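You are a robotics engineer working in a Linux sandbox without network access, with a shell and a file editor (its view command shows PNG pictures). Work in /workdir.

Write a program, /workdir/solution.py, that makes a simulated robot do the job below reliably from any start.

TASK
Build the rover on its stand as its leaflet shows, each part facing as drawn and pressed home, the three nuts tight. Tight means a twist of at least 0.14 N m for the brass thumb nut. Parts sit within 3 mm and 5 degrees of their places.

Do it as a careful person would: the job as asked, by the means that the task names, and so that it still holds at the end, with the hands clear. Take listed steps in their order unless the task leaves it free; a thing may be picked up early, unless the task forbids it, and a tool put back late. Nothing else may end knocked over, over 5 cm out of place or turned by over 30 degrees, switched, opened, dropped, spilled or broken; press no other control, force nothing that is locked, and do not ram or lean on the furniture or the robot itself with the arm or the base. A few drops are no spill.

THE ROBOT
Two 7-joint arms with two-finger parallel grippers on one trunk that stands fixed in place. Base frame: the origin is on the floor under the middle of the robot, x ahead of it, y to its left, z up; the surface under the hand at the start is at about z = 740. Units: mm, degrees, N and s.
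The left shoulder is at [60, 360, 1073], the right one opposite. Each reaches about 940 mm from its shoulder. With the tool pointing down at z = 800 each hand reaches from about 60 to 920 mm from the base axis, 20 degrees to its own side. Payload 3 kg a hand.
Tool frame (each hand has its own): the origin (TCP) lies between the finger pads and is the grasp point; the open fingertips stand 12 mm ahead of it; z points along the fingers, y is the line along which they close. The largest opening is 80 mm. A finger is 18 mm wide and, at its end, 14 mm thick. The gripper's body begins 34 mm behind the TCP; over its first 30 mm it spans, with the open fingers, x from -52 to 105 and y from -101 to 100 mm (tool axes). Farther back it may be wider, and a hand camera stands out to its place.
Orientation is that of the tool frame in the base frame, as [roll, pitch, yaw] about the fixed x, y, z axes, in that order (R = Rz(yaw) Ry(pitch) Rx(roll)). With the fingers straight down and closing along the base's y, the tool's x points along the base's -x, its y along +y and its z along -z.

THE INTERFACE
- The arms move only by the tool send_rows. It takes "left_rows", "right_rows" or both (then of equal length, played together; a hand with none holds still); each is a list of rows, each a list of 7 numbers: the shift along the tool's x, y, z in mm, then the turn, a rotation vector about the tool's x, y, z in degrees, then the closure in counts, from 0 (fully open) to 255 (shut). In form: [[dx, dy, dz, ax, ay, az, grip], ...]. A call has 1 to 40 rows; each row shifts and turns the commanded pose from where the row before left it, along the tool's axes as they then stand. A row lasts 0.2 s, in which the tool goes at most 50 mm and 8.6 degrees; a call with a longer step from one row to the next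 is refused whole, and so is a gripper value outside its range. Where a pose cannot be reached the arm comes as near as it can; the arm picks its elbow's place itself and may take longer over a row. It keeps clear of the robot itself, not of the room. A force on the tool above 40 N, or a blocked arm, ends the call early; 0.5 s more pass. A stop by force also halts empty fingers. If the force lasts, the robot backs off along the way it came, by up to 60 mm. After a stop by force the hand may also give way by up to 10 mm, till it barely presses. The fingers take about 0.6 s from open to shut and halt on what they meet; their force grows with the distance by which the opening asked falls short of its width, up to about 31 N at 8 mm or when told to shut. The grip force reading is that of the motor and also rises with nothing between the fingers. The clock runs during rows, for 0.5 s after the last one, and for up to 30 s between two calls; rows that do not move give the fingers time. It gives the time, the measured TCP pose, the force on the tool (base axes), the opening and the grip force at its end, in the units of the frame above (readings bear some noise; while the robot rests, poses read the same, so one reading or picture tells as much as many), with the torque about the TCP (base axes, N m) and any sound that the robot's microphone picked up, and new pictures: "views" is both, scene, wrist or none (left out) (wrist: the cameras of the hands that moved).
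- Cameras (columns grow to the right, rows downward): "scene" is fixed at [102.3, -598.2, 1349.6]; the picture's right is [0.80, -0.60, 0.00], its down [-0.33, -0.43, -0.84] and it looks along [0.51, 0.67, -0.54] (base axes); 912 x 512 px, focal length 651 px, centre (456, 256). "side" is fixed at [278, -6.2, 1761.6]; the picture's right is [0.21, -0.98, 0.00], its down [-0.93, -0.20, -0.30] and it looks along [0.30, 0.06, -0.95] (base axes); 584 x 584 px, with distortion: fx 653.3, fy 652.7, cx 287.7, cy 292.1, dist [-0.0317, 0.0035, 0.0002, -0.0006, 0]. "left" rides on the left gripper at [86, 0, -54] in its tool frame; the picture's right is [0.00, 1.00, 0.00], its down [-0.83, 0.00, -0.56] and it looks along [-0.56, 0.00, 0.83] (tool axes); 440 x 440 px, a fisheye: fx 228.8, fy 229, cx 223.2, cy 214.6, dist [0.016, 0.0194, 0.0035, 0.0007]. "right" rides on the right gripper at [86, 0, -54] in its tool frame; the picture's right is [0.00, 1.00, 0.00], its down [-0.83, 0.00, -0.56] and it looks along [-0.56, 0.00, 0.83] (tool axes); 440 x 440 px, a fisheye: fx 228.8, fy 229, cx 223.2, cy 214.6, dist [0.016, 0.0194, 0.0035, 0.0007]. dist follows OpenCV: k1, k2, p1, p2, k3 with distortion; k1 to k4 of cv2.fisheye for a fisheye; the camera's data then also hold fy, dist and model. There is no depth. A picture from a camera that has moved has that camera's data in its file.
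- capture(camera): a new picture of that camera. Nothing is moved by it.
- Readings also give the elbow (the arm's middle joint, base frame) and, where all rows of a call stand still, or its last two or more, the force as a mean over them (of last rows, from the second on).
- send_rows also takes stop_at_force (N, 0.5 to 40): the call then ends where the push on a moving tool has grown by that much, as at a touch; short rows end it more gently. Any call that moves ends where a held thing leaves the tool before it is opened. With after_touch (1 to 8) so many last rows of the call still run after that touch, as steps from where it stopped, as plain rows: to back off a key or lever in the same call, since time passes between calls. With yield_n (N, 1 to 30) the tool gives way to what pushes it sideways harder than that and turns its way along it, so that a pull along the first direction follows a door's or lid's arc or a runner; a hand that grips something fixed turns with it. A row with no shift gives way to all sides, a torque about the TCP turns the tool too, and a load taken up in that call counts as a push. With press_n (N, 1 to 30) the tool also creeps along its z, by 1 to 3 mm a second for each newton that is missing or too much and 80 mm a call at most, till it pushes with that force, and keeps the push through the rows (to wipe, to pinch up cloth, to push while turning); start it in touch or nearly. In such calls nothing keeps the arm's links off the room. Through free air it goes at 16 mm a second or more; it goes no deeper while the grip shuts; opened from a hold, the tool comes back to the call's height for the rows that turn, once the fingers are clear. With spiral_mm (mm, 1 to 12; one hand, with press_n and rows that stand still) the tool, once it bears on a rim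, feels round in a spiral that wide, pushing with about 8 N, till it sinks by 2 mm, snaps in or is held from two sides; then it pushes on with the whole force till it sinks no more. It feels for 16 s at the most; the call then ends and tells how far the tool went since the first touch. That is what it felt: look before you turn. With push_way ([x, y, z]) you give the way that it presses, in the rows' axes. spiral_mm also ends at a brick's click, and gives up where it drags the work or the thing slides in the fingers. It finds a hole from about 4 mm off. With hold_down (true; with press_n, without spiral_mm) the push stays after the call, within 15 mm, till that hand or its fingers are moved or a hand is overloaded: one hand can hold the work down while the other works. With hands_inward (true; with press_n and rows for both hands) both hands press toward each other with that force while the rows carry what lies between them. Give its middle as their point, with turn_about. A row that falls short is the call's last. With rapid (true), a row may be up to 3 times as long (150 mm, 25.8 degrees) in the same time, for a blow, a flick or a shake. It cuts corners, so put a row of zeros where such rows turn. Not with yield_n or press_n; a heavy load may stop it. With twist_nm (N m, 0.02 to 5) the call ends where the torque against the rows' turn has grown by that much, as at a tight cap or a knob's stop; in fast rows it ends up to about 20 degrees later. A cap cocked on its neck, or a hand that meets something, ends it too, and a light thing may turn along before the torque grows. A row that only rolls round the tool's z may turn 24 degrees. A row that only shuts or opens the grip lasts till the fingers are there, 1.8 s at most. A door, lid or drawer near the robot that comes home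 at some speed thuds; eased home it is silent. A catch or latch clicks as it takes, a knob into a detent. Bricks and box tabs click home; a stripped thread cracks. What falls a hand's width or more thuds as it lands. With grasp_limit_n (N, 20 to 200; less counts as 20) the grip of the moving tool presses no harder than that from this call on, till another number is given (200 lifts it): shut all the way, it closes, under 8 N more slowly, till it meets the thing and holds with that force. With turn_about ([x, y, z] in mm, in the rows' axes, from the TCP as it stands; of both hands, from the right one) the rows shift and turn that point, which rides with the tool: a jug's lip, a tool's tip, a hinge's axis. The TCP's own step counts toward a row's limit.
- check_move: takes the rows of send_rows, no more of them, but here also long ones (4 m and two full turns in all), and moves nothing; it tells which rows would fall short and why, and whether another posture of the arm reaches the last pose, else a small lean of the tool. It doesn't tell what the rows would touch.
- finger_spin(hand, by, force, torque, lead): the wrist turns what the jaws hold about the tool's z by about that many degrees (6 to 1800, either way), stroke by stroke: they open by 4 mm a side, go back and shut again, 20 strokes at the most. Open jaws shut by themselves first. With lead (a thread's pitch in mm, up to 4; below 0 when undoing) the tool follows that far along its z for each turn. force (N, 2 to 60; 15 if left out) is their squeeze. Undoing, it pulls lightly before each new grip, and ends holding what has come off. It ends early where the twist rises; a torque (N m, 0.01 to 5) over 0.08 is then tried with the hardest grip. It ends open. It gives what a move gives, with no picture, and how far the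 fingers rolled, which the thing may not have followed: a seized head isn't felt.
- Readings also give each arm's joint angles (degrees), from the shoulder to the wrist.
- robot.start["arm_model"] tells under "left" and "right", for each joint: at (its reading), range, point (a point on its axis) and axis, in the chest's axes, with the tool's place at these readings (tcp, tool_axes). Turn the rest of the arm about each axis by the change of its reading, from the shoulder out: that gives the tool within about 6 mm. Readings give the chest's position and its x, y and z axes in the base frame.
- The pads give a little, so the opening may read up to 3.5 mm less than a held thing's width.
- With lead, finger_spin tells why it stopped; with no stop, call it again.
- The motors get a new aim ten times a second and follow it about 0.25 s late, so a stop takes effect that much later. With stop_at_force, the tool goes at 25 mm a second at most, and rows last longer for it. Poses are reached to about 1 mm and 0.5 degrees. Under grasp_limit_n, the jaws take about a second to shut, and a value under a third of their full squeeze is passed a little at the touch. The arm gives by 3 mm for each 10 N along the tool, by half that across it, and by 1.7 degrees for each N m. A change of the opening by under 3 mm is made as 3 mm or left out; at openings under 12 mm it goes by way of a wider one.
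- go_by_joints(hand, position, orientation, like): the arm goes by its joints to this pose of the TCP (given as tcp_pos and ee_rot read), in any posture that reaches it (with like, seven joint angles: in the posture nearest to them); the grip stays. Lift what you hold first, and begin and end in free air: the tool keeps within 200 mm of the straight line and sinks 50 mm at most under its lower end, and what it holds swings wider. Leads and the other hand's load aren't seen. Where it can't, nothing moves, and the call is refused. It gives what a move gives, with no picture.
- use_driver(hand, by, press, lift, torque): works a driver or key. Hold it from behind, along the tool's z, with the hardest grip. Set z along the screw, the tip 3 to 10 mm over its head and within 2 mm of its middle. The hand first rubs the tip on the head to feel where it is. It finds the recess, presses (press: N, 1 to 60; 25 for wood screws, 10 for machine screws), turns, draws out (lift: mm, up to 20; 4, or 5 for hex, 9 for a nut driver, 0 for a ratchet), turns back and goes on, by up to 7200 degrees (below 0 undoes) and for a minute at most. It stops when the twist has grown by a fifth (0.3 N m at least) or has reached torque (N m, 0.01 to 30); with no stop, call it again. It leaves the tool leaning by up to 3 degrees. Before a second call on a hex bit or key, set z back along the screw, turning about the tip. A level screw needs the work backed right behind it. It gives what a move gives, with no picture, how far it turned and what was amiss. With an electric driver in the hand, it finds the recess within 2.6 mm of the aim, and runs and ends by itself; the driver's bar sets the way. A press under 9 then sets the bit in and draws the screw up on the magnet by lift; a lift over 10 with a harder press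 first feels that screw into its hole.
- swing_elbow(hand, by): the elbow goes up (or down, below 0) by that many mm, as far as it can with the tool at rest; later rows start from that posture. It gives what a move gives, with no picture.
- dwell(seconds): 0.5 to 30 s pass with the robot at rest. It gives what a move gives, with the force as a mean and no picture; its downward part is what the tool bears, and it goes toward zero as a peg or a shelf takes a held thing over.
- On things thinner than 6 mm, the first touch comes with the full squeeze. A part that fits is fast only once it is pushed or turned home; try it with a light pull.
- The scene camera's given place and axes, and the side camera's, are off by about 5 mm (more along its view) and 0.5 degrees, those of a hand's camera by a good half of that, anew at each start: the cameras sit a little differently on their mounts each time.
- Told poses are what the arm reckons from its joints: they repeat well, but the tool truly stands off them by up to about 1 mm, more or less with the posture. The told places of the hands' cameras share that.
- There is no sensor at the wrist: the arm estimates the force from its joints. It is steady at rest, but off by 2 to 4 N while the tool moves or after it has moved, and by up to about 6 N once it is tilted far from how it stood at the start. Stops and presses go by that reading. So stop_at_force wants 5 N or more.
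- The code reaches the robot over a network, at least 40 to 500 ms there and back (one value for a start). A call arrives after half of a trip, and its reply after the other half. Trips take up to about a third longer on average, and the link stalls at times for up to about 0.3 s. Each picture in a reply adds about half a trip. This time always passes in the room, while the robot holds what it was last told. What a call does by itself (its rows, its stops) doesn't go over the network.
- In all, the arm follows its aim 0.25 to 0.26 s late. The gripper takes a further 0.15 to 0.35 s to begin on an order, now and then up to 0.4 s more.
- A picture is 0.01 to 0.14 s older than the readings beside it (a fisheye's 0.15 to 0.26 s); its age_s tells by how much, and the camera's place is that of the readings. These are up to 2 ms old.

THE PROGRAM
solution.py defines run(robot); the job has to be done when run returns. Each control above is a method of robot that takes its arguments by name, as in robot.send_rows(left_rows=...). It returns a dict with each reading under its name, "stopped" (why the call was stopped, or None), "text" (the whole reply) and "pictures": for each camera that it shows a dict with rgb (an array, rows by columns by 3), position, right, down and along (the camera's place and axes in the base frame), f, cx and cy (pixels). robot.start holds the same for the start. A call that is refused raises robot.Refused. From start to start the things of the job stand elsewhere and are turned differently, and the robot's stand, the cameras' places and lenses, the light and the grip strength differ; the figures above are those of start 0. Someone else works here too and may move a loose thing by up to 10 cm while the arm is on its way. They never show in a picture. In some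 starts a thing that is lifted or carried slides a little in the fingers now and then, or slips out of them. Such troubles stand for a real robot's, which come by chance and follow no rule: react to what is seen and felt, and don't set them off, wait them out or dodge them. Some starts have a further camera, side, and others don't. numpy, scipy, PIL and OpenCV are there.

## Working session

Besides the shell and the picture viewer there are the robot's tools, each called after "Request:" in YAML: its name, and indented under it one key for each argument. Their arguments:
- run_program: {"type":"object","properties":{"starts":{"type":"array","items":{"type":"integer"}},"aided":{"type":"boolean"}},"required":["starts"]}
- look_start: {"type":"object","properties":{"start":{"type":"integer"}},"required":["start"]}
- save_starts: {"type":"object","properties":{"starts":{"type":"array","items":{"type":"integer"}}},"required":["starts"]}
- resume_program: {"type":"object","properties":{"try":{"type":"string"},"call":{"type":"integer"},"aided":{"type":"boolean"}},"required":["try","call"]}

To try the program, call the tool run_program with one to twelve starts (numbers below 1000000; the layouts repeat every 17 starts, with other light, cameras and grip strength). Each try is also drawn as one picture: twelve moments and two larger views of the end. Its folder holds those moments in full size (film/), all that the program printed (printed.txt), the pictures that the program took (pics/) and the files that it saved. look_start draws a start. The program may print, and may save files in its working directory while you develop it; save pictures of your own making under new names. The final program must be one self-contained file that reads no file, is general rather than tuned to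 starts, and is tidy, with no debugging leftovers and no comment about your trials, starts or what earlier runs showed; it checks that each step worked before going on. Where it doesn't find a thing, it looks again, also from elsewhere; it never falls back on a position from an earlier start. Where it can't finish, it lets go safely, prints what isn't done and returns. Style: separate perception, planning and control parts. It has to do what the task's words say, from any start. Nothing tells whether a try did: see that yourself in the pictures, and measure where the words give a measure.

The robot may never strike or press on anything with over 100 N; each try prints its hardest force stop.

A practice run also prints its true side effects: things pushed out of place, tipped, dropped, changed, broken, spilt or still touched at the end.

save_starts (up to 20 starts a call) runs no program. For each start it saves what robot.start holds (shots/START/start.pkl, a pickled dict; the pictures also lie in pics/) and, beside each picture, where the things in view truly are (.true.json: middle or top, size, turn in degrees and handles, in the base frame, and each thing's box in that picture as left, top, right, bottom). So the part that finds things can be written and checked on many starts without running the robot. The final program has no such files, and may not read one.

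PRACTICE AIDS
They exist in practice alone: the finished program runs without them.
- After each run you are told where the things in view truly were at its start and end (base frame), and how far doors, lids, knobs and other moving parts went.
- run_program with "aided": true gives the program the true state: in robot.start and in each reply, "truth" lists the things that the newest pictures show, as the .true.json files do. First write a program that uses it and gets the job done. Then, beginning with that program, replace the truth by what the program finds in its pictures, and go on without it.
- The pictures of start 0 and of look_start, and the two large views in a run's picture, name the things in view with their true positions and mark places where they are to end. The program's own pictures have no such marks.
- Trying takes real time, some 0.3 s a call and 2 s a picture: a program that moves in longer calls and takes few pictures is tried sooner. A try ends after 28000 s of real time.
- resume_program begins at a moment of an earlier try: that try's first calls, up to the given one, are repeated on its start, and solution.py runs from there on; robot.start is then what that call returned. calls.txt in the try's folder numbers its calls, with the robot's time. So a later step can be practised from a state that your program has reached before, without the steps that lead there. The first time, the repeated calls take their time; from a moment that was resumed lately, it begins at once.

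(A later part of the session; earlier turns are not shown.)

Request:
run_program:
  starts: [196,175,177,178,180,181,183,184,185,186,187,188]

```text
start 196: the program ran to its end; ended at 2224 s after 1337 calls; force stops 0; side effects: none; picture: runs/018_start196/film.png
truly, at the start (base frame, mm): controller deck middle [825.0, 315.0, 750.0], turned 91.0 degrees; spacer sleeve middle [653.0, -211.0, 754.0], turned 83.0 degrees; spacer sleeve middle [736.0, 335.0, 754.0], turned -98.0 degrees; spacer sleeve middle [599.0, -74.0, 754.0], turned -107.0 degrees; yellow gear motor middle [828.0, 180.0, 751.0], turned 12.0 degrees; rover wheel middle [706.0, 195.0, 771.0], turned 0.0 degrees; battery middle [634.0, 282.0, 747.0], turned -103.0 degrees; blue gear motor middle [566.0, 134.0, 751.0], turned 161.0 degrees; rover wheel middle [706.0, -135.0, 771.0], turned -180.0 degrees; battery middle [585.0, 249.0, 747.0], turned -85.0 degrees; brass thumb nut middle [739.0, 126.0, 748.0], turned -150.0 degrees; brass thumb nut middle [630.0, -149.0, 748.0], turned 150.0 degrees; brass thumb nut middle [607.0, 25.0, 748.0], turned -137.0 degrees; driver module middle [879.0, 193.0, 750.0], turned -162.0 degrees; radio module middle [644.0, -78.0, 760.0], turned -45.0 degrees; range sensor middle [712.0, -62.0, 754.0], turned -113.0 degrees
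truly, at the end (base frame, mm): controller deck middle [796.0, 31.0, 808.0], turned -90.0 degrees; spacer sleeve middle [757.0, -10.0, 784.0], turned 138.0 degrees; spacer sleeve middle [838.0, 31.0, 784.0], turned 114.0 degrees; spacer sleeve middle [756.0, 71.0, 784.0], turned -151.0 degrees; yellow gear motor middle [824.0, 69.0, 781.0], turned -89.0 degrees; rover wheel middle [843.0, 94.0, 781.0], turned -179.0 degrees; battery middle [740.0, 30.0, 779.0], turned -89.0 degrees; blue gear motor middle [825.0, -7.0, 781.0], turned -90.0 degrees; rover wheel middle [845.0, -32.0, 781.0], turned 0.0 degrees; battery middle [772.0, 30.0, 780.0], turned -88.0 degrees; brass thumb nut middle [838.0, 31.0, 809.0], turned -75.0 degrees; brass thumb nut middle [757.0, -11.0, 809.0], turned -155.0 degrees; brass thumb nut middle [756.0, 71.0, 809.0], turned -177.0 degrees; driver module middle [808.0, 64.0, 812.0], turned -90.0 degrees; radio module middle [808.0, -2.0, 821.0], turned -89.0 degrees; range sensor middle [751.0, 31.0, 816.0], turned -89.0 degrees
setback [210] blue motor the part isn't where it was
drop deck
setback [451] deck the part slipped out of the fingers

start 175: the program ran to its end; ended at 2250 s after 1232 calls; force stops 0; side effects: none; picture: runs/018_start175/film.png
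truly, at the start (base frame, mm): controller deck middle [790.0, 195.0, 750.0], turned 132.0 degrees; spacer sleeve middle [793.0, -158.0, 754.0], turned 127.0 degrees; spacer sleeve middle [554.0, -69.0, 754.0], turned -155.0 degrees; spacer sleeve middle [634.0, 36.0, 754.0], turned 171.0 degrees; yellow gear motor middle [695.0, 33.0, 751.0], turned -108.0 degrees; rover wheel middle [656.0, 95.0, 771.0], turned 0.0 degrees; battery middle [607.0, 177.0, 747.0], turned -117.0 degrees; blue gear motor middle [822.0, -338.0, 751.0], turned -80.0 degrees; rover wheel middle [656.0, -235.0, 771.0], turned -180.0 degrees; battery middle [532.0, 172.0, 747.0], turned -109.0 degrees; brass thumb nut middle [590.0, -240.0, 748.0], turned 28.0 degrees; brass thumb nut middle [546.0, 62.0, 748.0], turned 73.0 degrees; brass thumb nut middle [500.0, -122.0, 748.0], turned -57.0 degrees; driver module middle [631.0, -173.0, 750.0], turned 106.0 degrees; radio module middle [654.0, -334.0, 760.0], turned -20.0 degrees; range sensor middle [848.0, 23.0, 754.0], turned 108.0 degrees
truly, at the end (base frame, mm): controller deck middle [746.0, -70.0, 808.0], turned -90.0 degrees; spacer sleeve middle [706.0, -111.0, 784.0], turned 92.0 degrees; spacer sleeve middle [706.0, -30.0, 784.0], turned 177.0 degrees; spacer sleeve middle [788.0, -71.0, 784.0], turned -170.0 degrees; yellow gear motor middle [774.0, -32.0, 781.0], turned -90.0 degrees; rover wheel middle [656.0, 95.0, 771.0], turned 0.0 degrees; battery middle [690.0, -70.0, 779.0], turned -90.0 degrees; blue gear motor middle [774.0, -108.0, 781.0], turned -91.0 degrees; rover wheel middle [656.0, -235.0, 771.0], turned -180.0 degrees; battery middle [722.0, -70.0, 779.0], turned -90.0 degrees; brass thumb nut middle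 [706.0, -111.0, 809.0], turned 83.0 degrees; brass thumb nut middle [788.0, -70.0, 809.0], turned 36.0 degrees; brass thumb nut middle [706.0, -29.0, 809.0], turned -128.0 degrees; driver module middle [631.0, -173.0, 750.0], turned 106.0 degrees; radio module middle [654.0, -334.0, 760.0], turned -20.0 degrees; range sensor middle [880.0, 27.0, 747.0], turned 95.0 degrees
drop deck
setback [331] deck the part slipped out of the fingers
setback [364] deck the part slipped out of the fingers
setback [804] sensor the part isn't where it was
setback [818] sensor there is no way to take the part
setback [829] sensor there is no way to take the part
setback [841] sensor there is no way to take the part
setback [906] sensor there is no way to take the part
setback [918] sensor there is no way to take the part
setback [930] sensor there is no way to take the part
setback [941] sensor there is no way to take the part
setback [953] sensor there is no way to take the part
setback [1016] sensor there is no way to take the part
setback [1028] sensor there is no way to take the part
setback [1040] sensor there is no way to take the part
setback [1052] sensor there is no way to take the part
setback [1064] sensor there is no way to take the part
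setback [1126] sensor there is no way to take the part
setback [1136] sensor there is no way to take the part
setback [1147] sensor there is no way to take the part
setback [1159] sensor there is no way to take the part
setback [1171] sensor there is no way to take the part
setback [1230] sensor there is no way to take the part
Not done: sensor, driver module, radio module, left wheel, right wheel (there is no way to take the part).

start 177: the program ran to its end; ended at 1370 s after 958 calls; force stops 0; side effects: none; picture: runs/018_start177/film.png
truly, at the start (base frame, mm): controller deck middle [799.0, 139.0, 750.0], turned 176.0 degrees; spacer sleeve middle [573.0, -308.0, 754.0], turned -154.0 degrees; spacer sleeve middle [661.0, 246.0, 754.0], turned 59.0 degrees; spacer sleeve middle [818.0, -250.0, 754.0], turned 103.0 degrees; yellow gear motor middle [595.0, 237.0, 751.0], turned 102.0 degrees; rover wheel middle [656.0, 95.0, 771.0], turned 0.0 degrees; battery middle [594.0, 103.0, 747.0], turned -106.0 degrees; blue gear motor middle [548.0, -222.0, 751.0], turned -89.0 degrees; rover wheel middle [656.0, -235.0, 771.0], turned -180.0 degrees; battery middle [527.0, 54.0, 747.0], turned -116.0 degrees; brass thumb nut middle [639.0, -367.0, 748.0], turned 134.0 degrees; brass thumb nut middle [855.0, -216.0, 748.0], turned -12.0 degrees; brass thumb nut middle [743.0, -240.0, 748.0], turned 11.0 degrees; driver module middle [860.0, -157.0, 750.0], turned 156.0 degrees; radio module middle [907.0, -328.0, 760.0], turned -83.0 degrees; range sensor middle [620.0, -181.0, 754.0], turned 16.0 degrees
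truly, at the end (base frame, mm): controller deck middle [746.0, -69.0, 808.0], turned -90.0 degrees; spacer sleeve middle [707.0, -111.0, 784.0], turned 132.0 degrees; spacer sleeve middle [706.0, -29.0, 784.0], turned 36.0 degrees; spacer sleeve middle [788.0, -69.0, 784.0], turned 123.0 degrees; yellow gear motor middle [774.0, -31.0, 781.0], turned -90.0 degrees; rover wheel middle [794.0, -6.0, 781.0], turned -180.0 degrees; battery middle [722.0, -70.0, 779.0], turned -90.0 degrees; blue gear motor middle [775.0, -107.0, 781.0], turned -90.0 degrees; rover wheel middle [795.0, -132.0, 781.0], turned 180.0 degrees; battery middle [690.0, -70.0, 779.0], turned -89.0 degrees; brass thumb nut middle [706.0, -29.0, 809.0], turned -171.0 degrees; brass thumb nut middle [707.0, -111.0, 809.0], turned 64.0 degrees; brass thumb nut middle [788.0, -69.0, 809.0], turned 13.0 degrees; driver module middle [758.0, -36.0, 812.0], turned -90.0 degrees; radio module middle [758.0, -102.0, 821.0], turned -89.0 degrees; range sensor middle [701.0, -69.0, 816.0], turned -90.0 degrees
setback [50]  the part isn't where it was

start 178: the program ran to its end; ended at 1567 s after 1017 calls; force stops 0; side effects: none; picture: runs/018_start178/film.png
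truly, at the start (base frame, mm): controller deck middle [720.0, 247.0, 750.0], turned 91.0 degrees; spacer sleeve middle [788.0, -67.0, 754.0], turned 44.0 degrees; spacer sleeve middle [500.0, 322.0, 754.0], turned 6.0 degrees; spacer sleeve middle [617.0, 141.0, 754.0], turned -35.0 degrees; yellow gear motor middle [760.0, 132.0, 751.0], turned -47.0 degrees; rover wheel middle [606.0, 195.0, 771.0], turned 0.0 degrees; battery middle [541.0, 301.0, 747.0], turned -113.0 degrees; blue gear motor middle [508.0, -47.0, 751.0], turned -156.0 degrees; rover wheel middle [606.0, -135.0, 771.0], turned -180.0 degrees; battery middle [501.0, 173.0, 747.0], turned -99.0 degrees; brass thumb nut middle [584.0, -212.0, 748.0], turned -29.0 degrees; brass thumb nut middle [525.0, -210.0, 748.0], turned 6.0 degrees; brass thumb nut middle [793.0, -249.0, 748.0], turned -159.0 degrees; driver module middle [497.0, 50.0, 750.0], turned 89.0 degrees; radio module middle [713.0, -163.0, 760.0], turned -112.0 degrees; range sensor middle [872.0, -250.0, 754.0], turned 41.0 degrees
truly, at the end (base frame, mm): controller deck middle [696.0, 31.0, 808.0], turned -90.0 degrees; spacer sleeve middle [655.0, 71.0, 784.0], turned 141.0 degrees; spacer sleeve middle [657.0, -11.0, 784.0], turned -74.0 degrees; spacer sleeve middle [738.0, 31.0, 784.0], turned -43.0 degrees; yellow gear motor middle [724.0, 69.0, 781.0], turned -89.0 degrees; rover wheel middle [743.0, 94.0, 781.0], turned -179.0 degrees; battery middle [640.0, 30.0, 779.0], turned -89.0 degrees; blue gear motor middle [724.0, -7.0, 781.0], turned -89.0 degrees; rover wheel middle [745.0, -32.0, 781.0], turned 1.0 degrees; battery middle [672.0, 30.0, 779.0], turned -90.0 degrees; brass thumb nut middle [738.0, 31.0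, 809.0], turned -44.0 degrees; brass thumb nut middle [656.0, -11.0, 809.0], turned 65.0 degrees; brass thumb nut middle [656.0, 71.0, 809.0], turned -117.0 degrees; driver module middle [708.0, 64.0, 812.0], turned -90.0 degrees; radio module middle [708.0, -2.0, 821.0], turned -88.0 degrees; range sensor middle [651.0, 31.0, 816.0], turned -90.0 degrees
drop deck
setback [332] deck the part slipped out of the fingers

start 180: the program ran to its end; ended at 1548 s after 1044 calls; force stops 0; side effects: none; picture: runs/018_start180/film.png
truly, at the start (base frame, mm): controller deck middle [775.0, 157.0, 750.0], turned -67.0 degrees; spacer sleeve middle [595.0, -119.0, 754.0], turned -53.0 degrees; spacer sleeve middle [518.0, -203.0, 754.0], turned 86.0 degrees; spacer sleeve middle [644.0, -270.0, 754.0], turned 118.0 degrees; yellow gear motor middle [552.0, 149.0, 751.0], turned 178.0 degrees; rover wheel middle [656.0, 145.0, 771.0], turned 0.0 degrees; battery middle [630.0, 202.0, 747.0], turned -87.0 degrees; blue gear motor middle [729.0, -130.0, 751.0], turned -99.0 degrees; rover wheel middle [656.0, -185.0, 771.0], turned -180.0 degrees; battery middle [592.0, 275.0, 747.0], turned -104.0 degrees; brass thumb nut middle [517.0, 25.0, 748.0], turned -144.0 degrees; brass thumb nut middle [500.0, -50.0, 748.0], turned 61.0 degrees; brass thumb nut middle [549.0, -59.0, 748.0], turned 89.0 degrees; driver module middle [647.0, 88.0, 750.0], turned 85.0 degrees; radio module middle [736.0, -248.0, 760.0], turned 146.0 degrees; range sensor middle [824.0, -247.0, 754.0], turned -16.0 degrees
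truly, at the end (base frame, mm): controller deck middle [746.0, -19.0, 808.0], turned -89.0 degrees; spacer sleeve middle [706.0, 21.0, 784.0], turned -76.0 degrees; spacer sleeve middle [706.0, -61.0, 784.0], turned 13.0 degrees; spacer sleeve middle [788.0, -19.0, 784.0], turned 75.0 degrees; yellow gear motor middle [774.0, 19.0, 781.0], turned -89.0 degrees; rover wheel middle [793.0, 44.0, 781.0], turned 1.0 degrees; battery middle [690.0, -20.0, 779.0], turned -89.0 degrees; blue gear motor middle [775.0, -57.0, 781.0], turned -89.0 degrees; rover wheel middle [795.0, -82.0, 781.0], turned -180.0 degrees; battery middle [722.0, -20.0, 779.0], turned -89.0 degrees; brass thumb nut middle [788.0, -19.0, 809.0], turned 98.0 degrees; brass thumb nut middle [707.0, -61.0, 809.0], turned -13.0 degrees; brass thumb nut middle [706.0, 21.0, 809.0], turned 59.0 degrees; driver module middle [757.0, 14.0, 812.0], turned -89.0 degrees; radio module middle [758.0, -52.0, 821.0], turned -88.0 degrees; range sensor middle [701.0, -20.0, 816.0], turned -89.0 degrees

start 181: the program ran to its end; ended at 1566 s after 1099 calls; force stops 0; side effects: rover spacer on the floor; picture: runs/018_start181/film.png
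truly, at the start (base frame, mm): controller deck middle [749.0, 146.0, 750.0], turned 0.0 degrees; spacer sleeve middle [517.0, 177.0, 754.0], turned 7.0 degrees; spacer sleeve middle [461.0, 96.0, 754.0], turned -178.0 degrees; spacer sleeve middle [511.0, -294.0, 754.0], turned 7.0 degrees; yellow gear motor middle [643.0, 197.0, 751.0], turned -135.0 degrees; rover wheel middle [606.0, 95.0, 771.0], turned 0.0 degrees; battery middle [520.0, 57.0, 747.0], turned -122.0 degrees; blue gear motor middle [552.0, -374.0, 751.0], turned -13.0 degrees; rover wheel middle [606.0, -235.0, 771.0], turned -180.0 degrees; battery middle [467.0, 203.0, 747.0], turned -73.0 degrees; brass thumb nut middle [543.0, -122.0, 748.0], turned -100.0 degrees; brass thumb nut middle [628.0, -171.0, 748.0], turned -58.0 degrees; brass thumb nut middle [688.0, -220.0, 748.0], turned -72.0 degrees; driver module middle [519.0, -10.0, 750.0], turned 43.0 degrees; radio module middle [529.0, -221.0, 760.0], turned -148.0 degrees; range sensor middle [631.0, -326.0, 754.0], turned -116.0 degrees
truly, at the end (base frame, mm): controller deck middle [749.0, 146.0, 750.0], turned 0.0 degrees; spacer sleeve middle [517.0, 177.0, 754.0], turned 7.0 degrees; spacer sleeve middle [250.0, -213.0, 7.0], turned -5.0 degrees; spacer sleeve middle [511.0, -294.0, 754.0], turned 7.0 degrees; yellow gear motor middle [724.0, -32.0, 781.0], turned -90.0 degrees; rover wheel middle [606.0, 95.0, 771.0], turned 0.0 degrees; battery middle [640.0, -70.0, 779.0], turned -91.0 degrees; blue gear motor middle [724.0, -108.0, 781.0], turned -90.0 degrees; rover wheel middle [606.0, -235.0, 771.0], turned -180.0 degrees; battery middle [672.0, -70.0, 779.0], turned -91.0 degrees; brass thumb nut middle [543.0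, -122.0, 748.0], turned -100.0 degrees; brass thumb nut middle [628.0, -171.0, 748.0], turned -58.0 degrees; brass thumb nut middle [688.0, -220.0, 748.0], turned -72.0 degrees; driver module middle [519.0, -10.0, 750.0], turned 43.0 degrees; radio module middle [529.0, -221.0, 760.0], turned -148.0 degrees; range sensor middle [631.0, -326.0, 754.0], turned -116.0 degrees
setback [79] rear battery the part isn't where it was
setback [104] rear battery the part slipped out of the fingers
setback [170] bumper the part slipped out of the fingers
setback [326] rear sleeve the part isn't where it was
setback [363] rear sleeve the part isn't where it was
setback [401] rear sleeve the fingers didn't close on the part
setback [424] rear sleeve there is no way to take the part
setback [503] rear sleeve the part isn't where it was
setback [545] rear sleeve the fingers didn't close on the part
setback [567] rear sleeve there is no way to take the part
setback [601] rear sleeve the fingers didn't close on the part
setback [626] rear sleeve there is no way to take the part
setback [707] rear sleeve there is no way to take the part
setback [743] rear sleeve the fingers didn't close on the part
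setback [767] rear sleeve there is no way to take the part
setback [790] rear sleeve there is no way to take the part
setback [827] rear sleeve the fingers didn't close on the part
setback [921] rear sleeve the fingers didn't close on the part
setback [958] rear sleeve the fingers didn't close on the part
setback [990] rear sleeve the part isn't between the fingers
setback [994] rear sleeve the part has moved
setback [1006] rear sleeve the fingers didn't close on the part
setback [1096] rear sleeve the fingers didn't close on the part
Not done: rear sleeve, left sleeve, right sleeve, deck, rear nut, left nut, right nut, sensor, driver module, radio module, left wheel, right wheel (the fingers didn't close on the part).

start 183: the program ran to its end; ended at 1753 s after 1013 calls; force stops 0; side effects: none; picture: runs/018_start183/film.png
truly, at the start (base frame, mm): controller deck middle [723.0, 299.0, 750.0], turned -37.0 degrees; spacer sleeve middle [591.0, -222.0, 754.0], turned -106.0 degrees; spacer sleeve middle [789.0, 9.0, 754.0], turned 161.0 degrees; spacer sleeve middle [500.0, -71.0, 754.0], turned 106.0 degrees; yellow gear motor middle [691.0, 149.0, 751.0], turned 109.0 degrees; rover wheel middle [606.0, 195.0, 771.0], turned 0.0 degrees; battery middle [540.0, 152.0, 747.0], turned -84.0 degrees; blue gear motor middle [458.0, 60.0, 751.0], turned -21.0 degrees; rover wheel middle [606.0, -135.0, 771.0], turned -180.0 degrees; battery middle [509.0, 224.0, 747.0], turned -65.0 degrees; brass thumb nut middle [731.0, -126.0, 748.0], turned 90.0 degrees; brass thumb nut middle [673.0, -219.0, 748.0], turned 46.0 degrees; brass thumb nut middle [665.0, -171.0, 748.0], turned -91.0 degrees; driver module middle [801.0, -77.0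, 750.0], turned 100.0 degrees; radio module middle [828.0, -255.0, 760.0], turned -40.0 degrees; range sensor middle [764.0, -178.0, 754.0], turned -17.0 degrees
truly, at the end (base frame, mm): controller deck middle [696.0, 31.0, 808.0], turned -90.0 degrees; spacer sleeve middle [656.0, 71.0, 784.0], turned -56.0 degrees; spacer sleeve middle [655.0, -11.0, 784.0], turned 45.0 degrees; spacer sleeve middle [738.0, 30.0, 784.0], turned 121.0 degrees; yellow gear motor middle [724.0, 69.0, 781.0], turned -90.0 degrees; rover wheel middle [743.0, 94.0, 781.0], turned -180.0 degrees; battery middle [640.0, 30.0, 779.0], turned -90.0 degrees; blue gear motor middle [724.0, -7.0, 781.0], turned -90.0 degrees; rover wheel middle [744.0, -32.0, 781.0], turned -180.0 degrees; battery middle [672.0, 30.0, 779.0], turned -90.0 degrees; brass thumb nut middle [738.0, 31.0, 809.0], turned 112.0 degrees; brass thumb nut middle [656.0, 71.0, 809.0], turned 59.0 degrees; brass thumb nut middle [656.0, -11.0, 809.0], turned 2.0 degrees; driver module middle [708.0, 63.0, 812.0], turned -90.0 degrees; radio module middle [708.0, -2.0, 821.0], turned -89.0 degrees; range sensor middle [651.0, 31.0, 816.0], turned -90.0 degrees
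setback [302] right sleeve the part sits badly in the fingers

start 184: the program ran to its end; ended at 2247 s after 1380 calls; force stops 0; side effects: none; picture: runs/018_start184/film.png
truly, at the start (base frame, mm): controller deck middle [725.0, 207.0, 750.0], turned 160.0 degrees; spacer sleeve middle [539.0, 26.0, 754.0], turned -2.0 degrees; spacer sleeve middle [590.0, -328.0, 754.0], turned 111.0 degrees; spacer sleeve middle [468.0, -196.0, 754.0], turned 44.0 degrees; yellow gear motor middle [508.0, -40.0, 751.0], turned 179.0 degrees; rover wheel middle [606.0, 95.0, 771.0], turned 0.0 degrees; battery middle [562.0, 176.0, 747.0], turned -67.0 degrees; blue gear motor middle [561.0, -164.0, 751.0], turned 169.0 degrees; rover wheel middle [606.0, -235.0, 771.0], turned -180.0 degrees; battery middle [500.0, 213.0, 747.0], turned -73.0 degrees; brass thumb nut middle [508.0, -254.0, 748.0], turned 169.0 degrees; brass thumb nut middle [796.0, -240.0, 748.0], turned -69.0 degrees; brass thumb nut middle [633.0, -190.0, 748.0], turned -133.0 degrees; driver module middle [684.0, 52.0, 750.0], turned -30.0 degrees; radio module middle [702.0, -324.0, 760.0], turned -53.0 degrees; range sensor middle [753.0, -245.0, 754.0], turned 93.0 degrees
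truly, at the end (base frame, mm): controller deck middle [696.0, -69.0, 808.0], turned -90.0 degrees; spacer sleeve middle [738.0, -69.0, 784.0], turned -21.0 degrees; spacer sleeve middle [655.0, -29.0, 784.0], turned 170.0 degrees; spacer sleeve middle [657.0, -111.0, 784.0], turned 80.0 degrees; yellow gear motor middle [724.0, -31.0, 781.0], turned -89.0 degrees; rover wheel middle [743.0, -6.0, 781.0], turned -180.0 degrees; battery middle [640.0, -70.0, 780.0], turned -90.0 degrees; blue gear motor middle [724.0, -107.0, 781.0], turned -89.0 degrees; rover wheel middle [745.0, -132.0, 781.0], turned -179.0 degrees; battery middle [672.0, -70.0, 779.0], turned -89.0 degrees; brass thumb nut middle [657.0, -111.0, 809.0], turned -116.0 degrees; brass thumb nut middle [656.0, -29.0, 809.0], turned 2.0 degrees; brass thumb nut middle [738.0, -69.0, 809.0], turned 177.0 degrees; driver module middle [708.0, -36.0, 812.0], turned -90.0 degrees; radio module middle [708.0, -102.0, 821.0], turned -89.0 degrees; range sensor middle [651.0, -70.0, 816.0], turned -90.0 degrees
setback [246] blue motor the part slipped out of the fingers
drop deck
setback [402] deck the part slipped out of the fingers
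setback [511] rear nut the part sits badly in the fingers
setback [990] driver module the part isn't where it was
setback [1072] driver module the part isn't between the fingers

start 185: the program ran to its end; ended at 1457 s after 945 calls; force stops 0; side effects: none; picture: runs/018_start185/film.png
truly, at the start (base frame, mm): controller deck middle [728.0, 73.0, 750.0], turned 3.0 degrees; spacer sleeve middle [585.0, -165.0, 754.0], turned 140.0 degrees; spacer sleeve middle [723.0, 167.0, 754.0], turned -151.0 degrees; spacer sleeve middle [482.0, -146.0, 754.0], turned -47.0 degrees; yellow gear motor middle [482.0, 244.0, 751.0], turned 69.0 degrees; rover wheel middle [606.0, 95.0, 771.0], turned 0.0 degrees; battery middle [620.0, 243.0, 747.0], turned -124.0 degrees; blue gear motor middle [708.0, -307.0, 751.0], turned 45.0 degrees; rover wheel middle [606.0, -235.0, 771.0], turned -180.0 degrees; battery middle [545.0, 177.0, 747.0], turned -130.0 degrees; brass thumb nut middle [788.0, -200.0, 748.0], turned 97.0 degrees; brass thumb nut middle [556.0, -344.0, 748.0], turned -106.0 degrees; brass thumb nut middle [534.0, -239.0, 748.0], turned 69.0 degrees; driver module middle [477.0, -89.0, 750.0], turned 64.0 degrees; radio module middle [530.0, -177.0, 760.0], turned -124.0 degrees; range sensor middle [578.0, -287.0, 754.0], turned -156.0 degrees
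truly, at the end (base frame, mm): controller deck middle [697.0, -69.0, 808.0], turned -90.0 degrees; spacer sleeve middle [739.0, -69.0, 784.0], turned 127.0 degrees; spacer sleeve middle [657.0, -29.0, 784.0], turned 158.0 degrees; spacer sleeve middle [657.0, -110.0, 784.0], turned -151.0 degrees; yellow gear motor middle [724.0, -31.0, 781.0], turned -90.0 degrees; rover wheel middle [744.0, -6.0, 781.0], turned -180.0 degrees; battery middle [640.0, -70.0, 779.0], turned -89.0 degrees; blue gear motor middle [725.0, -107.0, 781.0], turned -90.0 degrees; rover wheel middle [745.0, -132.0, 781.0], turned -180.0 degrees; battery middle [672.0, -69.0, 779.0], turned -90.0 degrees; brass thumb nut middle [738.0, -69.0, 809.0], turned -169.0 degrees; brass thumb nut middle [656.0, -29.0, 809.0], turned -64.0 degrees; brass thumb nut middle [657.0, -111.0, 809.0], turned 9.0 degrees; driver module middle [708.0, -36.0, 812.0], turned -90.0 degrees; radio module middle [709.0, -102.0, 821.0], turned -91.0 degrees; range sensor middle [651.0, -69.0, 816.0], turned -90.0 degrees
drop deck
setback [320] deck the part slipped out of the fingers

start 186: the program ran to its end; ended at 1579 s after 965 calls; force stops 0; side effects: none; picture: runs/018_start186/film.png
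truly, at the start (base frame, mm): controller deck middle [744.0, 257.0, 750.0], turned -91.0 degrees; spacer sleeve middle [448.0, -89.0, 754.0], turned -75.0 degrees; spacer sleeve middle [667.0, -119.0, 754.0], turned 112.0 degrees; spacer sleeve middle [600.0, -62.0, 754.0], turned 107.0 degrees; yellow gear motor middle [686.0, 356.0, 751.0], turned -101.0 degrees; rover wheel middle [606.0, 195.0, 771.0], turned 0.0 degrees; battery middle [578.0, 321.0, 747.0], turned -85.0 degrees; blue gear motor middle [735.0, -175.0, 751.0], turned -51.0 degrees; rover wheel middle [606.0, -135.0, 771.0], turned -180.0 degrees; battery middle [517.0, 320.0, 747.0], turned -82.0 degrees; brass thumb nut middle [591.0, 140.0, 748.0], turned 161.0 degrees; brass thumb nut middle [734.0, -103.0, 748.0], turned 87.0 degrees; brass thumb nut middle [642.0, -201.0, 748.0], turned 174.0 degrees; driver module middle [522.0, -17.0, 750.0], turned 39.0 degrees; radio module middle [536.0, -227.0, 760.0], turned 166.0 degrees; range sensor middle [857.0, -185.0, 754.0], turned -70.0 degrees
truly, at the end (base frame, mm): controller deck middle [696.0, 31.0, 808.0], turned -90.0 degrees; spacer sleeve middle [656.0, -11.0, 784.0], turned -166.0 degrees; spacer sleeve middle [655.0, 72.0, 784.0], turned 157.0 degrees; spacer sleeve middle [738.0, 30.0, 784.0], turned 149.0 degrees; yellow gear motor middle [724.0, 69.0, 781.0], turned -89.0 degrees; rover wheel middle [743.0, 94.0, 781.0], turned -180.0 degrees; battery middle [640.0, 30.0, 779.0], turned -90.0 degrees; blue gear motor middle [724.0, -7.0, 781.0], turned -90.0 degrees; rover wheel middle [744.0, -32.0, 781.0], turned 180.0 degrees; battery middle [672.0, 31.0, 779.0], turned -90.0 degrees; brass thumb nut middle [656.0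, -11.0, 809.0], turned 164.0 degrees; brass thumb nut middle [738.0, 31.0, 809.0], turned 95.0 degrees; brass thumb nut middle [655.0, 71.0, 809.0], turned 174.0 degrees; driver module middle [708.0, 64.0, 812.0], turned -90.0 degrees; radio module middle [708.0, -2.0, 821.0], turned -89.0 degrees; range sensor middle [651.0, 31.0, 816.0], turned -90.0 degrees

start 187: the program ran to its end; ended at 1388 s after 942 calls; force stops 0; side effects: none; picture: runs/018_start187/film.png
truly, at the start (base frame, mm): controller deck middle [740.0, 272.0, 750.0], turned -91.0 degrees; spacer sleeve middle [620.0, -192.0, 754.0], turned -126.0 degrees; spacer sleeve middle [525.0, 17.0, 754.0], turned -173.0 degrees; spacer sleeve middle [548.0, 172.0, 754.0], turned 18.0 degrees; yellow gear motor middle [613.0, 308.0, 751.0], turned 98.0 degrees; rover wheel middle [606.0, 195.0, 771.0], turned 0.0 degrees; battery middle [539.0, 302.0, 747.0], turned -74.0 degrees; blue gear motor middle [493.0, -108.0, 751.0], turned -42.0 degrees; rover wheel middle [606.0, -135.0, 771.0], turned -180.0 degrees; battery middle [475.0, 159.0, 747.0], turned -117.0 degrees; brass thumb nut middle [751.0, -111.0, 748.0], turned -59.0 degrees; brass thumb nut middle [491.0, -251.0, 748.0], turned 114.0 degrees; brass thumb nut middle [685.0, -128.0, 748.0], turned -168.0 degrees; driver module middle [757.0, -258.0, 750.0], turned -96.0 degrees; radio module middle [574.0, -77.0, 760.0], turned 115.0 degrees; range sensor middle [518.0, 90.0, 754.0], turned -136.0 degrees
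truly, at the end (base frame, mm): controller deck middle [696.0, 31.0, 808.0], turned -90.0 degrees; spacer sleeve middle [656.0, 72.0, 784.0], turned -115.0 degrees; spacer sleeve middle [738.0, 30.0, 784.0], turned -162.0 degrees; spacer sleeve middle [655.0, -10.0, 784.0], turned 54.0 degrees; yellow gear motor middle [724.0, 69.0, 781.0], turned -90.0 degrees; rover wheel middle [744.0, 94.0, 781.0], turned -180.0 degrees; battery middle [672.0, 30.0, 779.0], turned -90.0 degrees; blue gear motor middle [724.0, -7.0, 781.0], turned -90.0 degrees; rover wheel middle [744.0, -32.0, 781.0], turned -180.0 degrees; battery middle [640.0, 30.0, 779.0], turned -90.0 degrees; brass thumb nut middle [656.0, 71.0, 809.0], turned 48.0 degrees; brass thumb nut middle [656.0, -11.0, 809.0], turned 164.0 degrees; brass thumb nut middle [738.0, 31.0, 809.0], turned -129.0 degrees; driver module middle [708.0, 63.0, 812.0], turned -90.0 degrees; radio module middle [707.0, -3.0, 821.0], turned -90.0 degrees; range sensor middle [651.0, 31.0, 816.0], turned -90.0 degrees
drop deck
setback [315] deck the part slipped out of the fingers

start 188: the program ran to its end; ended at 1447 s after 971 calls; force stops 0; side effects: none; picture: runs/018_start188/film.png
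truly, at the start (base frame, mm): controller deck middle [761.0, 223.0, 750.0], turned -100.0 degrees; spacer sleeve middle [503.0, -288.0, 754.0], turned 176.0 degrees; spacer sleeve middle [550.0, -4.0, 754.0], turned 4.0 degrees; spacer sleeve middle [673.0, -216.0, 754.0], turned 2.0 degrees; yellow gear motor middle [693.0, 110.0, 751.0], turned 1.0 degrees; rover wheel middle [606.0, 145.0, 771.0], turned 0.0 degrees; battery middle [657.0, 275.0, 747.0], turned -79.0 degrees; blue gear motor middle [644.0, -261.0, 751.0], turned 89.0 degrees; rover wheel middle [606.0, -185.0, 771.0], turned -180.0 degrees; battery middle [478.0, 233.0, 747.0], turned -76.0 degrees; brass thumb nut middle [511.0, -236.0, 748.0], turned -13.0 degrees; brass thumb nut middle [468.0, 70.0, 748.0], turned 155.0 degrees; brass thumb nut middle [665.0, -130.0, 748.0], turned 97.0 degrees; driver module middle [737.0, -193.0, 750.0], turned 143.0 degrees; radio module middle [497.0, -63.0, 760.0], turned 65.0 degrees; range sensor middle [840.0, -276.0, 754.0], turned 108.0 degrees
truly, at the end (base frame, mm): controller deck middle [696.0, -19.0, 808.0], turned -90.0 degrees; spacer sleeve middle [657.0, -61.0, 784.0], turned 86.0 degrees; spacer sleeve middle [655.0, 21.0, 784.0], turned -45.0 degrees; spacer sleeve middle [738.0, -19.0, 784.0], turned 30.0 degrees; yellow gear motor middle [724.0, 19.0, 781.0], turned -90.0 degrees; rover wheel middle [744.0, 44.0, 781.0], turned -180.0 degrees; battery middle [640.0, -20.0, 779.0], turned -91.0 degrees; blue gear motor middle [725.0, -57.0, 781.0], turned -89.0 degrees; rover wheel middle [745.0, -82.0, 781.0], turned -179.0 degrees; battery middle [672.0, -20.0, 779.0], turned -90.0 degrees; brass thumb nut middle [657.0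, -61.0, 809.0], turned 56.0 degrees; brass thumb nut middle [738.0, -19.0, 809.0], turned 170.0 degrees; brass thumb nut middle [656.0, 21.0, 809.0], turned 92.0 degrees; driver module middle [708.0, 14.0, 812.0], turned -90.0 degrees; radio module middle [709.0, -52.0, 821.0], turned -89.0 degrees; range sensor middle [651.0, -19.0, 816.0], turned -89.0 degrees
drop deck
setback [348] deck the part slipped out of the fingers
```

```bash
cd /workdir; grep -n -v '^\[[0-9]* t=[0-9]*\]    \.' runs/018_start175/log.txt | awk -F'[][ ]' '$2>=290 && $2<=860' | cut -c1-230 | head -120
```

```text
360:[291 t=438]     pic 52 taken
366:[297 t=445]   slide [0. 0. 0.] score 0.5155586 width 13.00 13.00
367:[297 t=445]     pic 53 hover
375:[304 t=457]   felt right sleeve 0.01
379:[308 t=461] seat right sleeve 0.72 [-0.7 -0.7 -1.2] rover [-0.7  0.3  0.   0.   0.2  0.5]
380:[308 t=461]     pic 54 seat
381:[308 t=461] DONE right sleeve True
382:[308 t=461] ===== deck
387:[312 t=471] take deck [790.2 194.8 740. ] left cost 2.1 tilt 12 rough False width 20.0 pick 0.8 open 36 place 0.2 [697.  65.  10.  47.] [ 686.   47.    9. -141.]
393:[318 t=479] confirm deck 1.04 [ 0.  -0.8 -0. ]
394:[318 t=479]     pic 55 confirm
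398:[322 t=484] confirm deck 0.95 [-0.4  0.1 -0. ]
399:[322 t=484]     pic 56 confirm
402:[325 t=487]     pic 57 taken
406:[328 t=496] DROP deck [761.1   7.1 824.5]
410:[331 t=500] SETBACK the part slipped out of the fingers
427:[350 t=533]   search deck 0 0 1 1.00 [797.2  47.7 743.7] up [-0.0, 0.0, 1.0]
428:[350 t=533] discover deck 1.00 [797.2  47.7 743.7] up [-0.0, 0.0, 1.0] yaw 14.06 fallen False
429:[350 t=533]     pic 60 discover
430:[350 t=533]     pic 60 discover
431:[350 t=533]     pic 60 discover
432:[350 t=533] take deck [798.8  48.  740. ] left cost 5.9 tilt -6 rough False width 20.0 pick 2.5 open 54 place 2.7 [699.  53.   6. -57.] [709.  62.   6. -61.]
436:[354 t=543] confirm deck 1.00 [-0.1 -0.2 -0.2]
437:[354 t=543]     pic 61 confirm
441:[358 t=548] confirm deck 0.95 [0.  0.2 0.1]
442:[358 t=548]     pic 62 confirm
445:[361 t=551]     pic 63 taken
449:[364 t=556] SETBACK the part slipped out of the fingers
461:[378 t=580]   search deck 0 0 1 0.95 [779.6  68.1 743.7] up [0.0, 0.0, 1.0]
462:[378 t=580] discover deck 0.95 [779.6  68.1 743.7] up [0.0, 0.0, 1.0] yaw 18.42 fallen False
463:[378 t=580]     pic 66 discover
464:[378 t=580]     pic 66 discover
465:[378 t=580]     pic 66 discover
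470:[382 t=590] take deck [781.1  68.6 740.1] left cost 3.4 tilt -6 rough False width 20.0 pick 0.1 open 36 place 2.7 [682.  48.   6. -54.] [709.  62.   6. -61.]
473:[385 t=595] confirm deck 1.03 [-0.7 -0.2 -0.1]
474:[385 t=595]     pic 67 confirm
478:[389 t=600] confirm deck 0.93 [ 0.1 -0.2  0.1]
479:[389 t=600]     pic 68 confirm
482:[392 t=603]     pic 69 taken
488:[398 t=610]   slide [0. 0. 0.] score 0.6560196 width 19.40 19.40
489:[398 t=610]     pic 70 hover
495:[403 t=618]   felt deck -0.24
499:[407 t=622] seat deck 1.04 [-0.  -0.   0.3] rover [ 0.1 -0.1  0.  -0.   0.1  0.1]
500:[407 t=622]     pic 71 seat
501:[407 t=622] DONE deck True
502:[407 t=622] ===== rear nut
505:[409 t=629] take nut [545.8  61.7 740. ] right cost 0.8 tilt 0 rough False width 21.6 pick 0.0 open 38 place 0.8 [565.  33.   0. -30.] [697.  61.   0. -38.]
510:[414 t=636] confirm nut 1.02 [-0.2  0.5 -0. ]
511:[414 t=636]     pic 72 confirm
515:[418 t=642] confirm nut 0.98 [ 0.1  0.9 -0. ]
516:[418 t=642]     pic 73 confirm
519:[421 t=644]     pic 74 taken
525:[427 t=651]   slide [0. 0. 0.] score 0.5905457 width 20.30 20.30
526:[427 t=651]     pic 75 hover
534:[434 t=661]   felt rear nut 6.71
540:[440 t=668] seat rear nut 0.99 [-0.1  0.   6.1] rover [ 0.3 -0.2  0.1 -0.  -0.2 -0. ]
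541:[440 t=668]     pic 76 seat
542:[440 t=668] stroke 3.89 right 0 10 240
553:[450 t=688]   twist -0.02 thread 7.17
560:[456 t=698]   twist -0.02 thread 6.33
567:[462 t=709]   twist 0.00 thread 5.50
574:[468 t=720]   twist -0.04 thread 4.67
583:[476 t=732]   twist -0.03 thread 3.83
592:[484 t=745]   twist -0.01 thread 3.00
600:[491 t=757]   twist -0.01 thread 2.17
607:[497 t=767]   twist 0.01 thread 1.33
614:[503 t=778]   twist 0.15 thread 0.50
622:[510 t=790]   twist 0.28 thread -0.33
629:[516 t=799]   twist test 1
632:[518 t=802]   twist 0.06 thread -0.65
639:[524 t=809]   twist test 2
642:[526 t=812]   twist -0.08 thread -0.96
647:[530 t=818]   twist test 3
650:[532 t=820]   twist 0.08 thread -1.27
655:[537 t=836] seat rear nut 0.99 [0.6 0.  0.7] rover [-0.6 -1.1  0.1 -0.  -0.1 -0. ]
656:[537 t=836]     pic 77 seat
657:[537 t=836] DONE rear nut True
658:[537 t=836] ===== left nut
663:[541 t=847] take nut [ 499.7 -122.7  740. ] left cost 0.5 tilt 0 rough False width 21.6 pick 0.3 open 38 place 0.2 [575.  34.   0.  46.] [668.  54.   0. -14.]
669:[547 t=855] confirm nut 1.08 [-0.5  0.2  0. ]
670:[547 t=855]     pic 78 confirm
674:[551 t=860] confirm nut 0.93 [-0.2  0.  -0. ]
675:[551 t=860]     pic 79 confirm
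678:[554 t=863]     pic 80 taken
684:[560 t=870]   slide [0. 0. 0.] score 0.5406463 width 20.60 20.60
685:[560 t=870]     pic 81 hover
693:[567 t=879]   felt left nut 6.62
699:[573 t=886] seat left nut 1.01 [-0.2  0.4  6.6] rover [ 0.2 -0.7  0.1 -0.1  0.1 -0.1]
700:[573 t=886]     pic 82 seat
701:[573 t=886] stroke 3.27 right 0 20 250
714:[585 t=914]   twist 0.12 thread 7.13
723:[593 t=927]   twist 0.01 thread 6.26
730:[599 t=938]   twist 0.02 thread 5.40
738:[606 t=949]   twist 0.00 thread 4.53
746:[613 t=960]   twist -0.03 thread 3.66
753:[619 t=971]   twist -0.01 thread 2.79
760:[625 t=982]   twist -0.07 thread 1.92
767:[631 t=994]   twist 0.06 thread 1.06
776:[639 t=1007]   twist 0.14 thread 0.19
783:[645 t=1018]   twist 0.14 thread -0.68
788:[649 t=1024]   twist test 1
791:[651 t=1027]   twist 0.01 thread -0.99
798:[657 t=1034]   twist test 2
801:[659 t=1037]   twist 0.07 thread -1.31
808:[665 t=1044]   twist test 3
811:[667 t=1047]   twist 0.07 thread -1.62
816:[672 t=1063] seat left nut 0.94 [0.4 0.4 1.3] rover [-0.1 -1.   0.1 -0.1 -0.1  0.1]
817:[672 t=1063]     pic 83 seat
818:[672 t=1063] DONE left nut True
819:[672 t=1063] ===== right nut
820:[672 t=1063] take nut [ 589.8 -240.6  740. ] right cost 1.3 tilt 6 rough False width 21.6 pick 1.0 open 38 place 0.2 [486.  30.   5. -22.] [603.  43.   9. -92.]
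824:[676 t=1071] confirm nut 1.09 [-0.2  0.4 -0. ]
825:[676 t=1071]     pic 84 confirm
829:[680 t=1076] confirm nut 0.98 [0.5 0.4 0. ]
830:[680 t=1076]     pic 85 confirm
833:[683 t=1079]     pic 86 taken
839:[689 t=1086]   slide [0. 0. 0.] score 0.54226667 width 20.60 20.60
840:[689 t=1086]     pic 87 hover
848:[696 t=1096]   felt right nut 6.41
854:[702 t=1103] seat right nut 1.02 [-0.2 -0.1  5.7] rover [-0.2  0.5  0.1  0.  -0.1  0. ]
```

```bash
cd /workdir && cat dev/lg.sh; cat dev/vw.py; cat dev/rl.py
```

```text
#!/bin/bash
# RUN from to [.]  (with "." the calls too)
f=/workdir/runs/$1/log.txt
if [ "$4" = "." ]; then awk -F'[[ ]' -v a=$2 -v b=$3 '$2>=a && $2<=b' $f | grep -v '   pic ' | sed -e 's/ T \[[^]]*\]//' -e 's/stopped in row/STOP/' -e 's/ (\(left\|right\) hand)//' -e "s/'stop_at_force'/sf/" -e 's/  */ /g' -e 's/the force on the tool changed by as much as was asked.*/touch/' | cut -c1-${5:-190}
else awk -F'[[ ]' -v a=$2 -v b=$3 '$2>=a && $2<=b' $f | grep -v '   pic \|\]    \. ' | sed 's/  */ /g' | cut -c1-170; fi
"""python3 dev/vw.py RUN call[,call..] [full]: seen | drawn for kept views"""
import sys
sys.path.insert(0,'/workdir/dev')
from lib import *
def records(run):
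    f=open(f'/workdir/runs/{run}/views.pkl','rb'); out=[]
    while True:
        try: out.append(pickle.load(f))
        except EOFError: return out
_cams={}
def view_of(run,r):
    fs=sorted((f for f in glob.glob(f'/workdir/runs/{run}/pics/*.png') if '/000_' not in f),key=lambda f:int(f.split('/')[-1].split('_')[0]))
    d=readpic(fs[r['pic']-1])
    cam=_cams.setdefault((run,r['side']),None) or Camera(d); _cams[(run,r['side'])]=cam
    cam.mount=r['mount']; cam.bench=r['bench']
    v=View(cam,d,r['tool'],r['width'])
    scene=[([Solid(MATERIALS[m],p,h,ro) for m,p,h,ro in shape],pose) for shape,pose in r['scene']]
    return v,scene
if __name__=='__main__':
    tiles=[]
    args=sys.argv[1:]; margin=25
    if args[-1].startswith('m'): margin=int(args.pop()[1:])
    for run,calls in zip(args[::2],args[1::2]):
        R=records(run)
        for c in map(int,calls.split(',')):
            r=[r for r in R if r['call']==c][0]
            v,scene=view_of(run,r)
            sc=v.in_camera(list(scene)+[v.fingers]); win=window_around(v.lens,sc[:1],margin)
            cp=Comparison(v,Drawing(v.lens,sc,win,2),0); k=390/max(cp.seen.shape[:2])
            for im in (cp.seen,cp.drawn*(.4+.6*cp.weight[...,None])):
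                t=np.zeros((390,390,3),np.uint8); im=cv2.resize((im*140/v.bench[1]).clip(0,255).astype(np.uint8),None,fx=k,fy=k,interpolation=cv2.INTER_CUBIC)[:390,:390]
                t[:im.shape[0],:im.shape[1]]=im; cv2.putText(t,f"{run[4:]} {c} {r['label']}",(4,14),0,.45,(255,255,0),1); tiles.append(t)
    while len(tiles)%4: tiles.append(np.zeros((390,390,3),np.uint8))
    cv2.imwrite('/workdir/pics/m.png',np.vstack([np.hstack(tiles[i:i+4]) for i in range(0,len(tiles),4)])[...,::-1])
"""offline access to the pictures of a full run"""
exec(open('/workdir/dev/lib.py').read())
def log(*a): pass
def keep(*a): pass
def records(run):
    f=open(f'/workdir/runs/{run}/views.pkl','rb'); out=[]
    while True:
        try: out.append(pickle.load(f))
        except EOFError: return out
def told(d):
    T=shift(*d['position']); T[:3,:3]=Rotation.from_matrix(np.array([d['right'],d['down'],d['along']]).T).as_matrix(); return T
class Run:
    def __init__(s,name):
        s.name=name; s.start=int(name.split('start')[1]); s.dir=f'/workdir/runs/{name}'
        s.files=sorted((f for f in glob.glob(s.dir+'/pics/*.png') if '/000_' not in f),key=lambda f:int(f.split('/')[-1].split('_')[0]))
        s.R=records(name); s.cams={}; s.rel={}; s.text=open(s.dir+'/log.txt').read()
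        for r in s.R:
            if r['side'] not in s.cams:
                d=readpic(s.files[r['pic']-1]); c=s.cams[r['side']]=Camera(d); c.mount=r['mount']; c.bench=r['bench']; s.rel[r['side']]=inverse(told(d))@r['tool']
        m=re.search(r'\[(\d+) t=\d+\] chassis \[([-\d. ]+)\] stand \[([-\d. ]+)\]',s.text); s.survey_end=int(m[1])
        s.chassis,s.stand=(nudge(np.array(m[k].split(),float)) for k in(2,3))
    def num(s,f): return int(f.split('/')[-1].split('_')[0])
    def view(s,f,width=80):
        d=readpic(f); side=f.split('_')[-1][:-4]
        if side not in s.cams: s.cams[side]=Camera(d); s.rel[side]=next(iter(s.rel.values()))
        return View(s.cams[side],d,told(d)@s.rel[side],width)
    def survey(s): return [s.view(f) for f in s.files[:s.count()]]
    def count(s): return s.survey_end-len({int(m) for m in re.findall(r'\[(\d+) t=\d+\]    \. ',s.text) if int(m)<=s.survey_end})
    def rec(s,r):
        v=View(s.cams[r['side']],readpic(s.files[r['pic']-1]),r['tool'],r['width'])
        return v,[([Solid(MATERIALS[m],p,h,ro) for m,p,h,ro in shape],pose) for shape,pose in r['scene']]
    def line(s,call,word): return re.search(rf'\[{call} t=\d+\] +({word}.*)',s.text)[1]
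RUNS=[os.path.basename(p) for p in sorted(glob.glob('/workdir/runs/01[0-9]_start*'))] if (os:=__import__('os')) else 0
```

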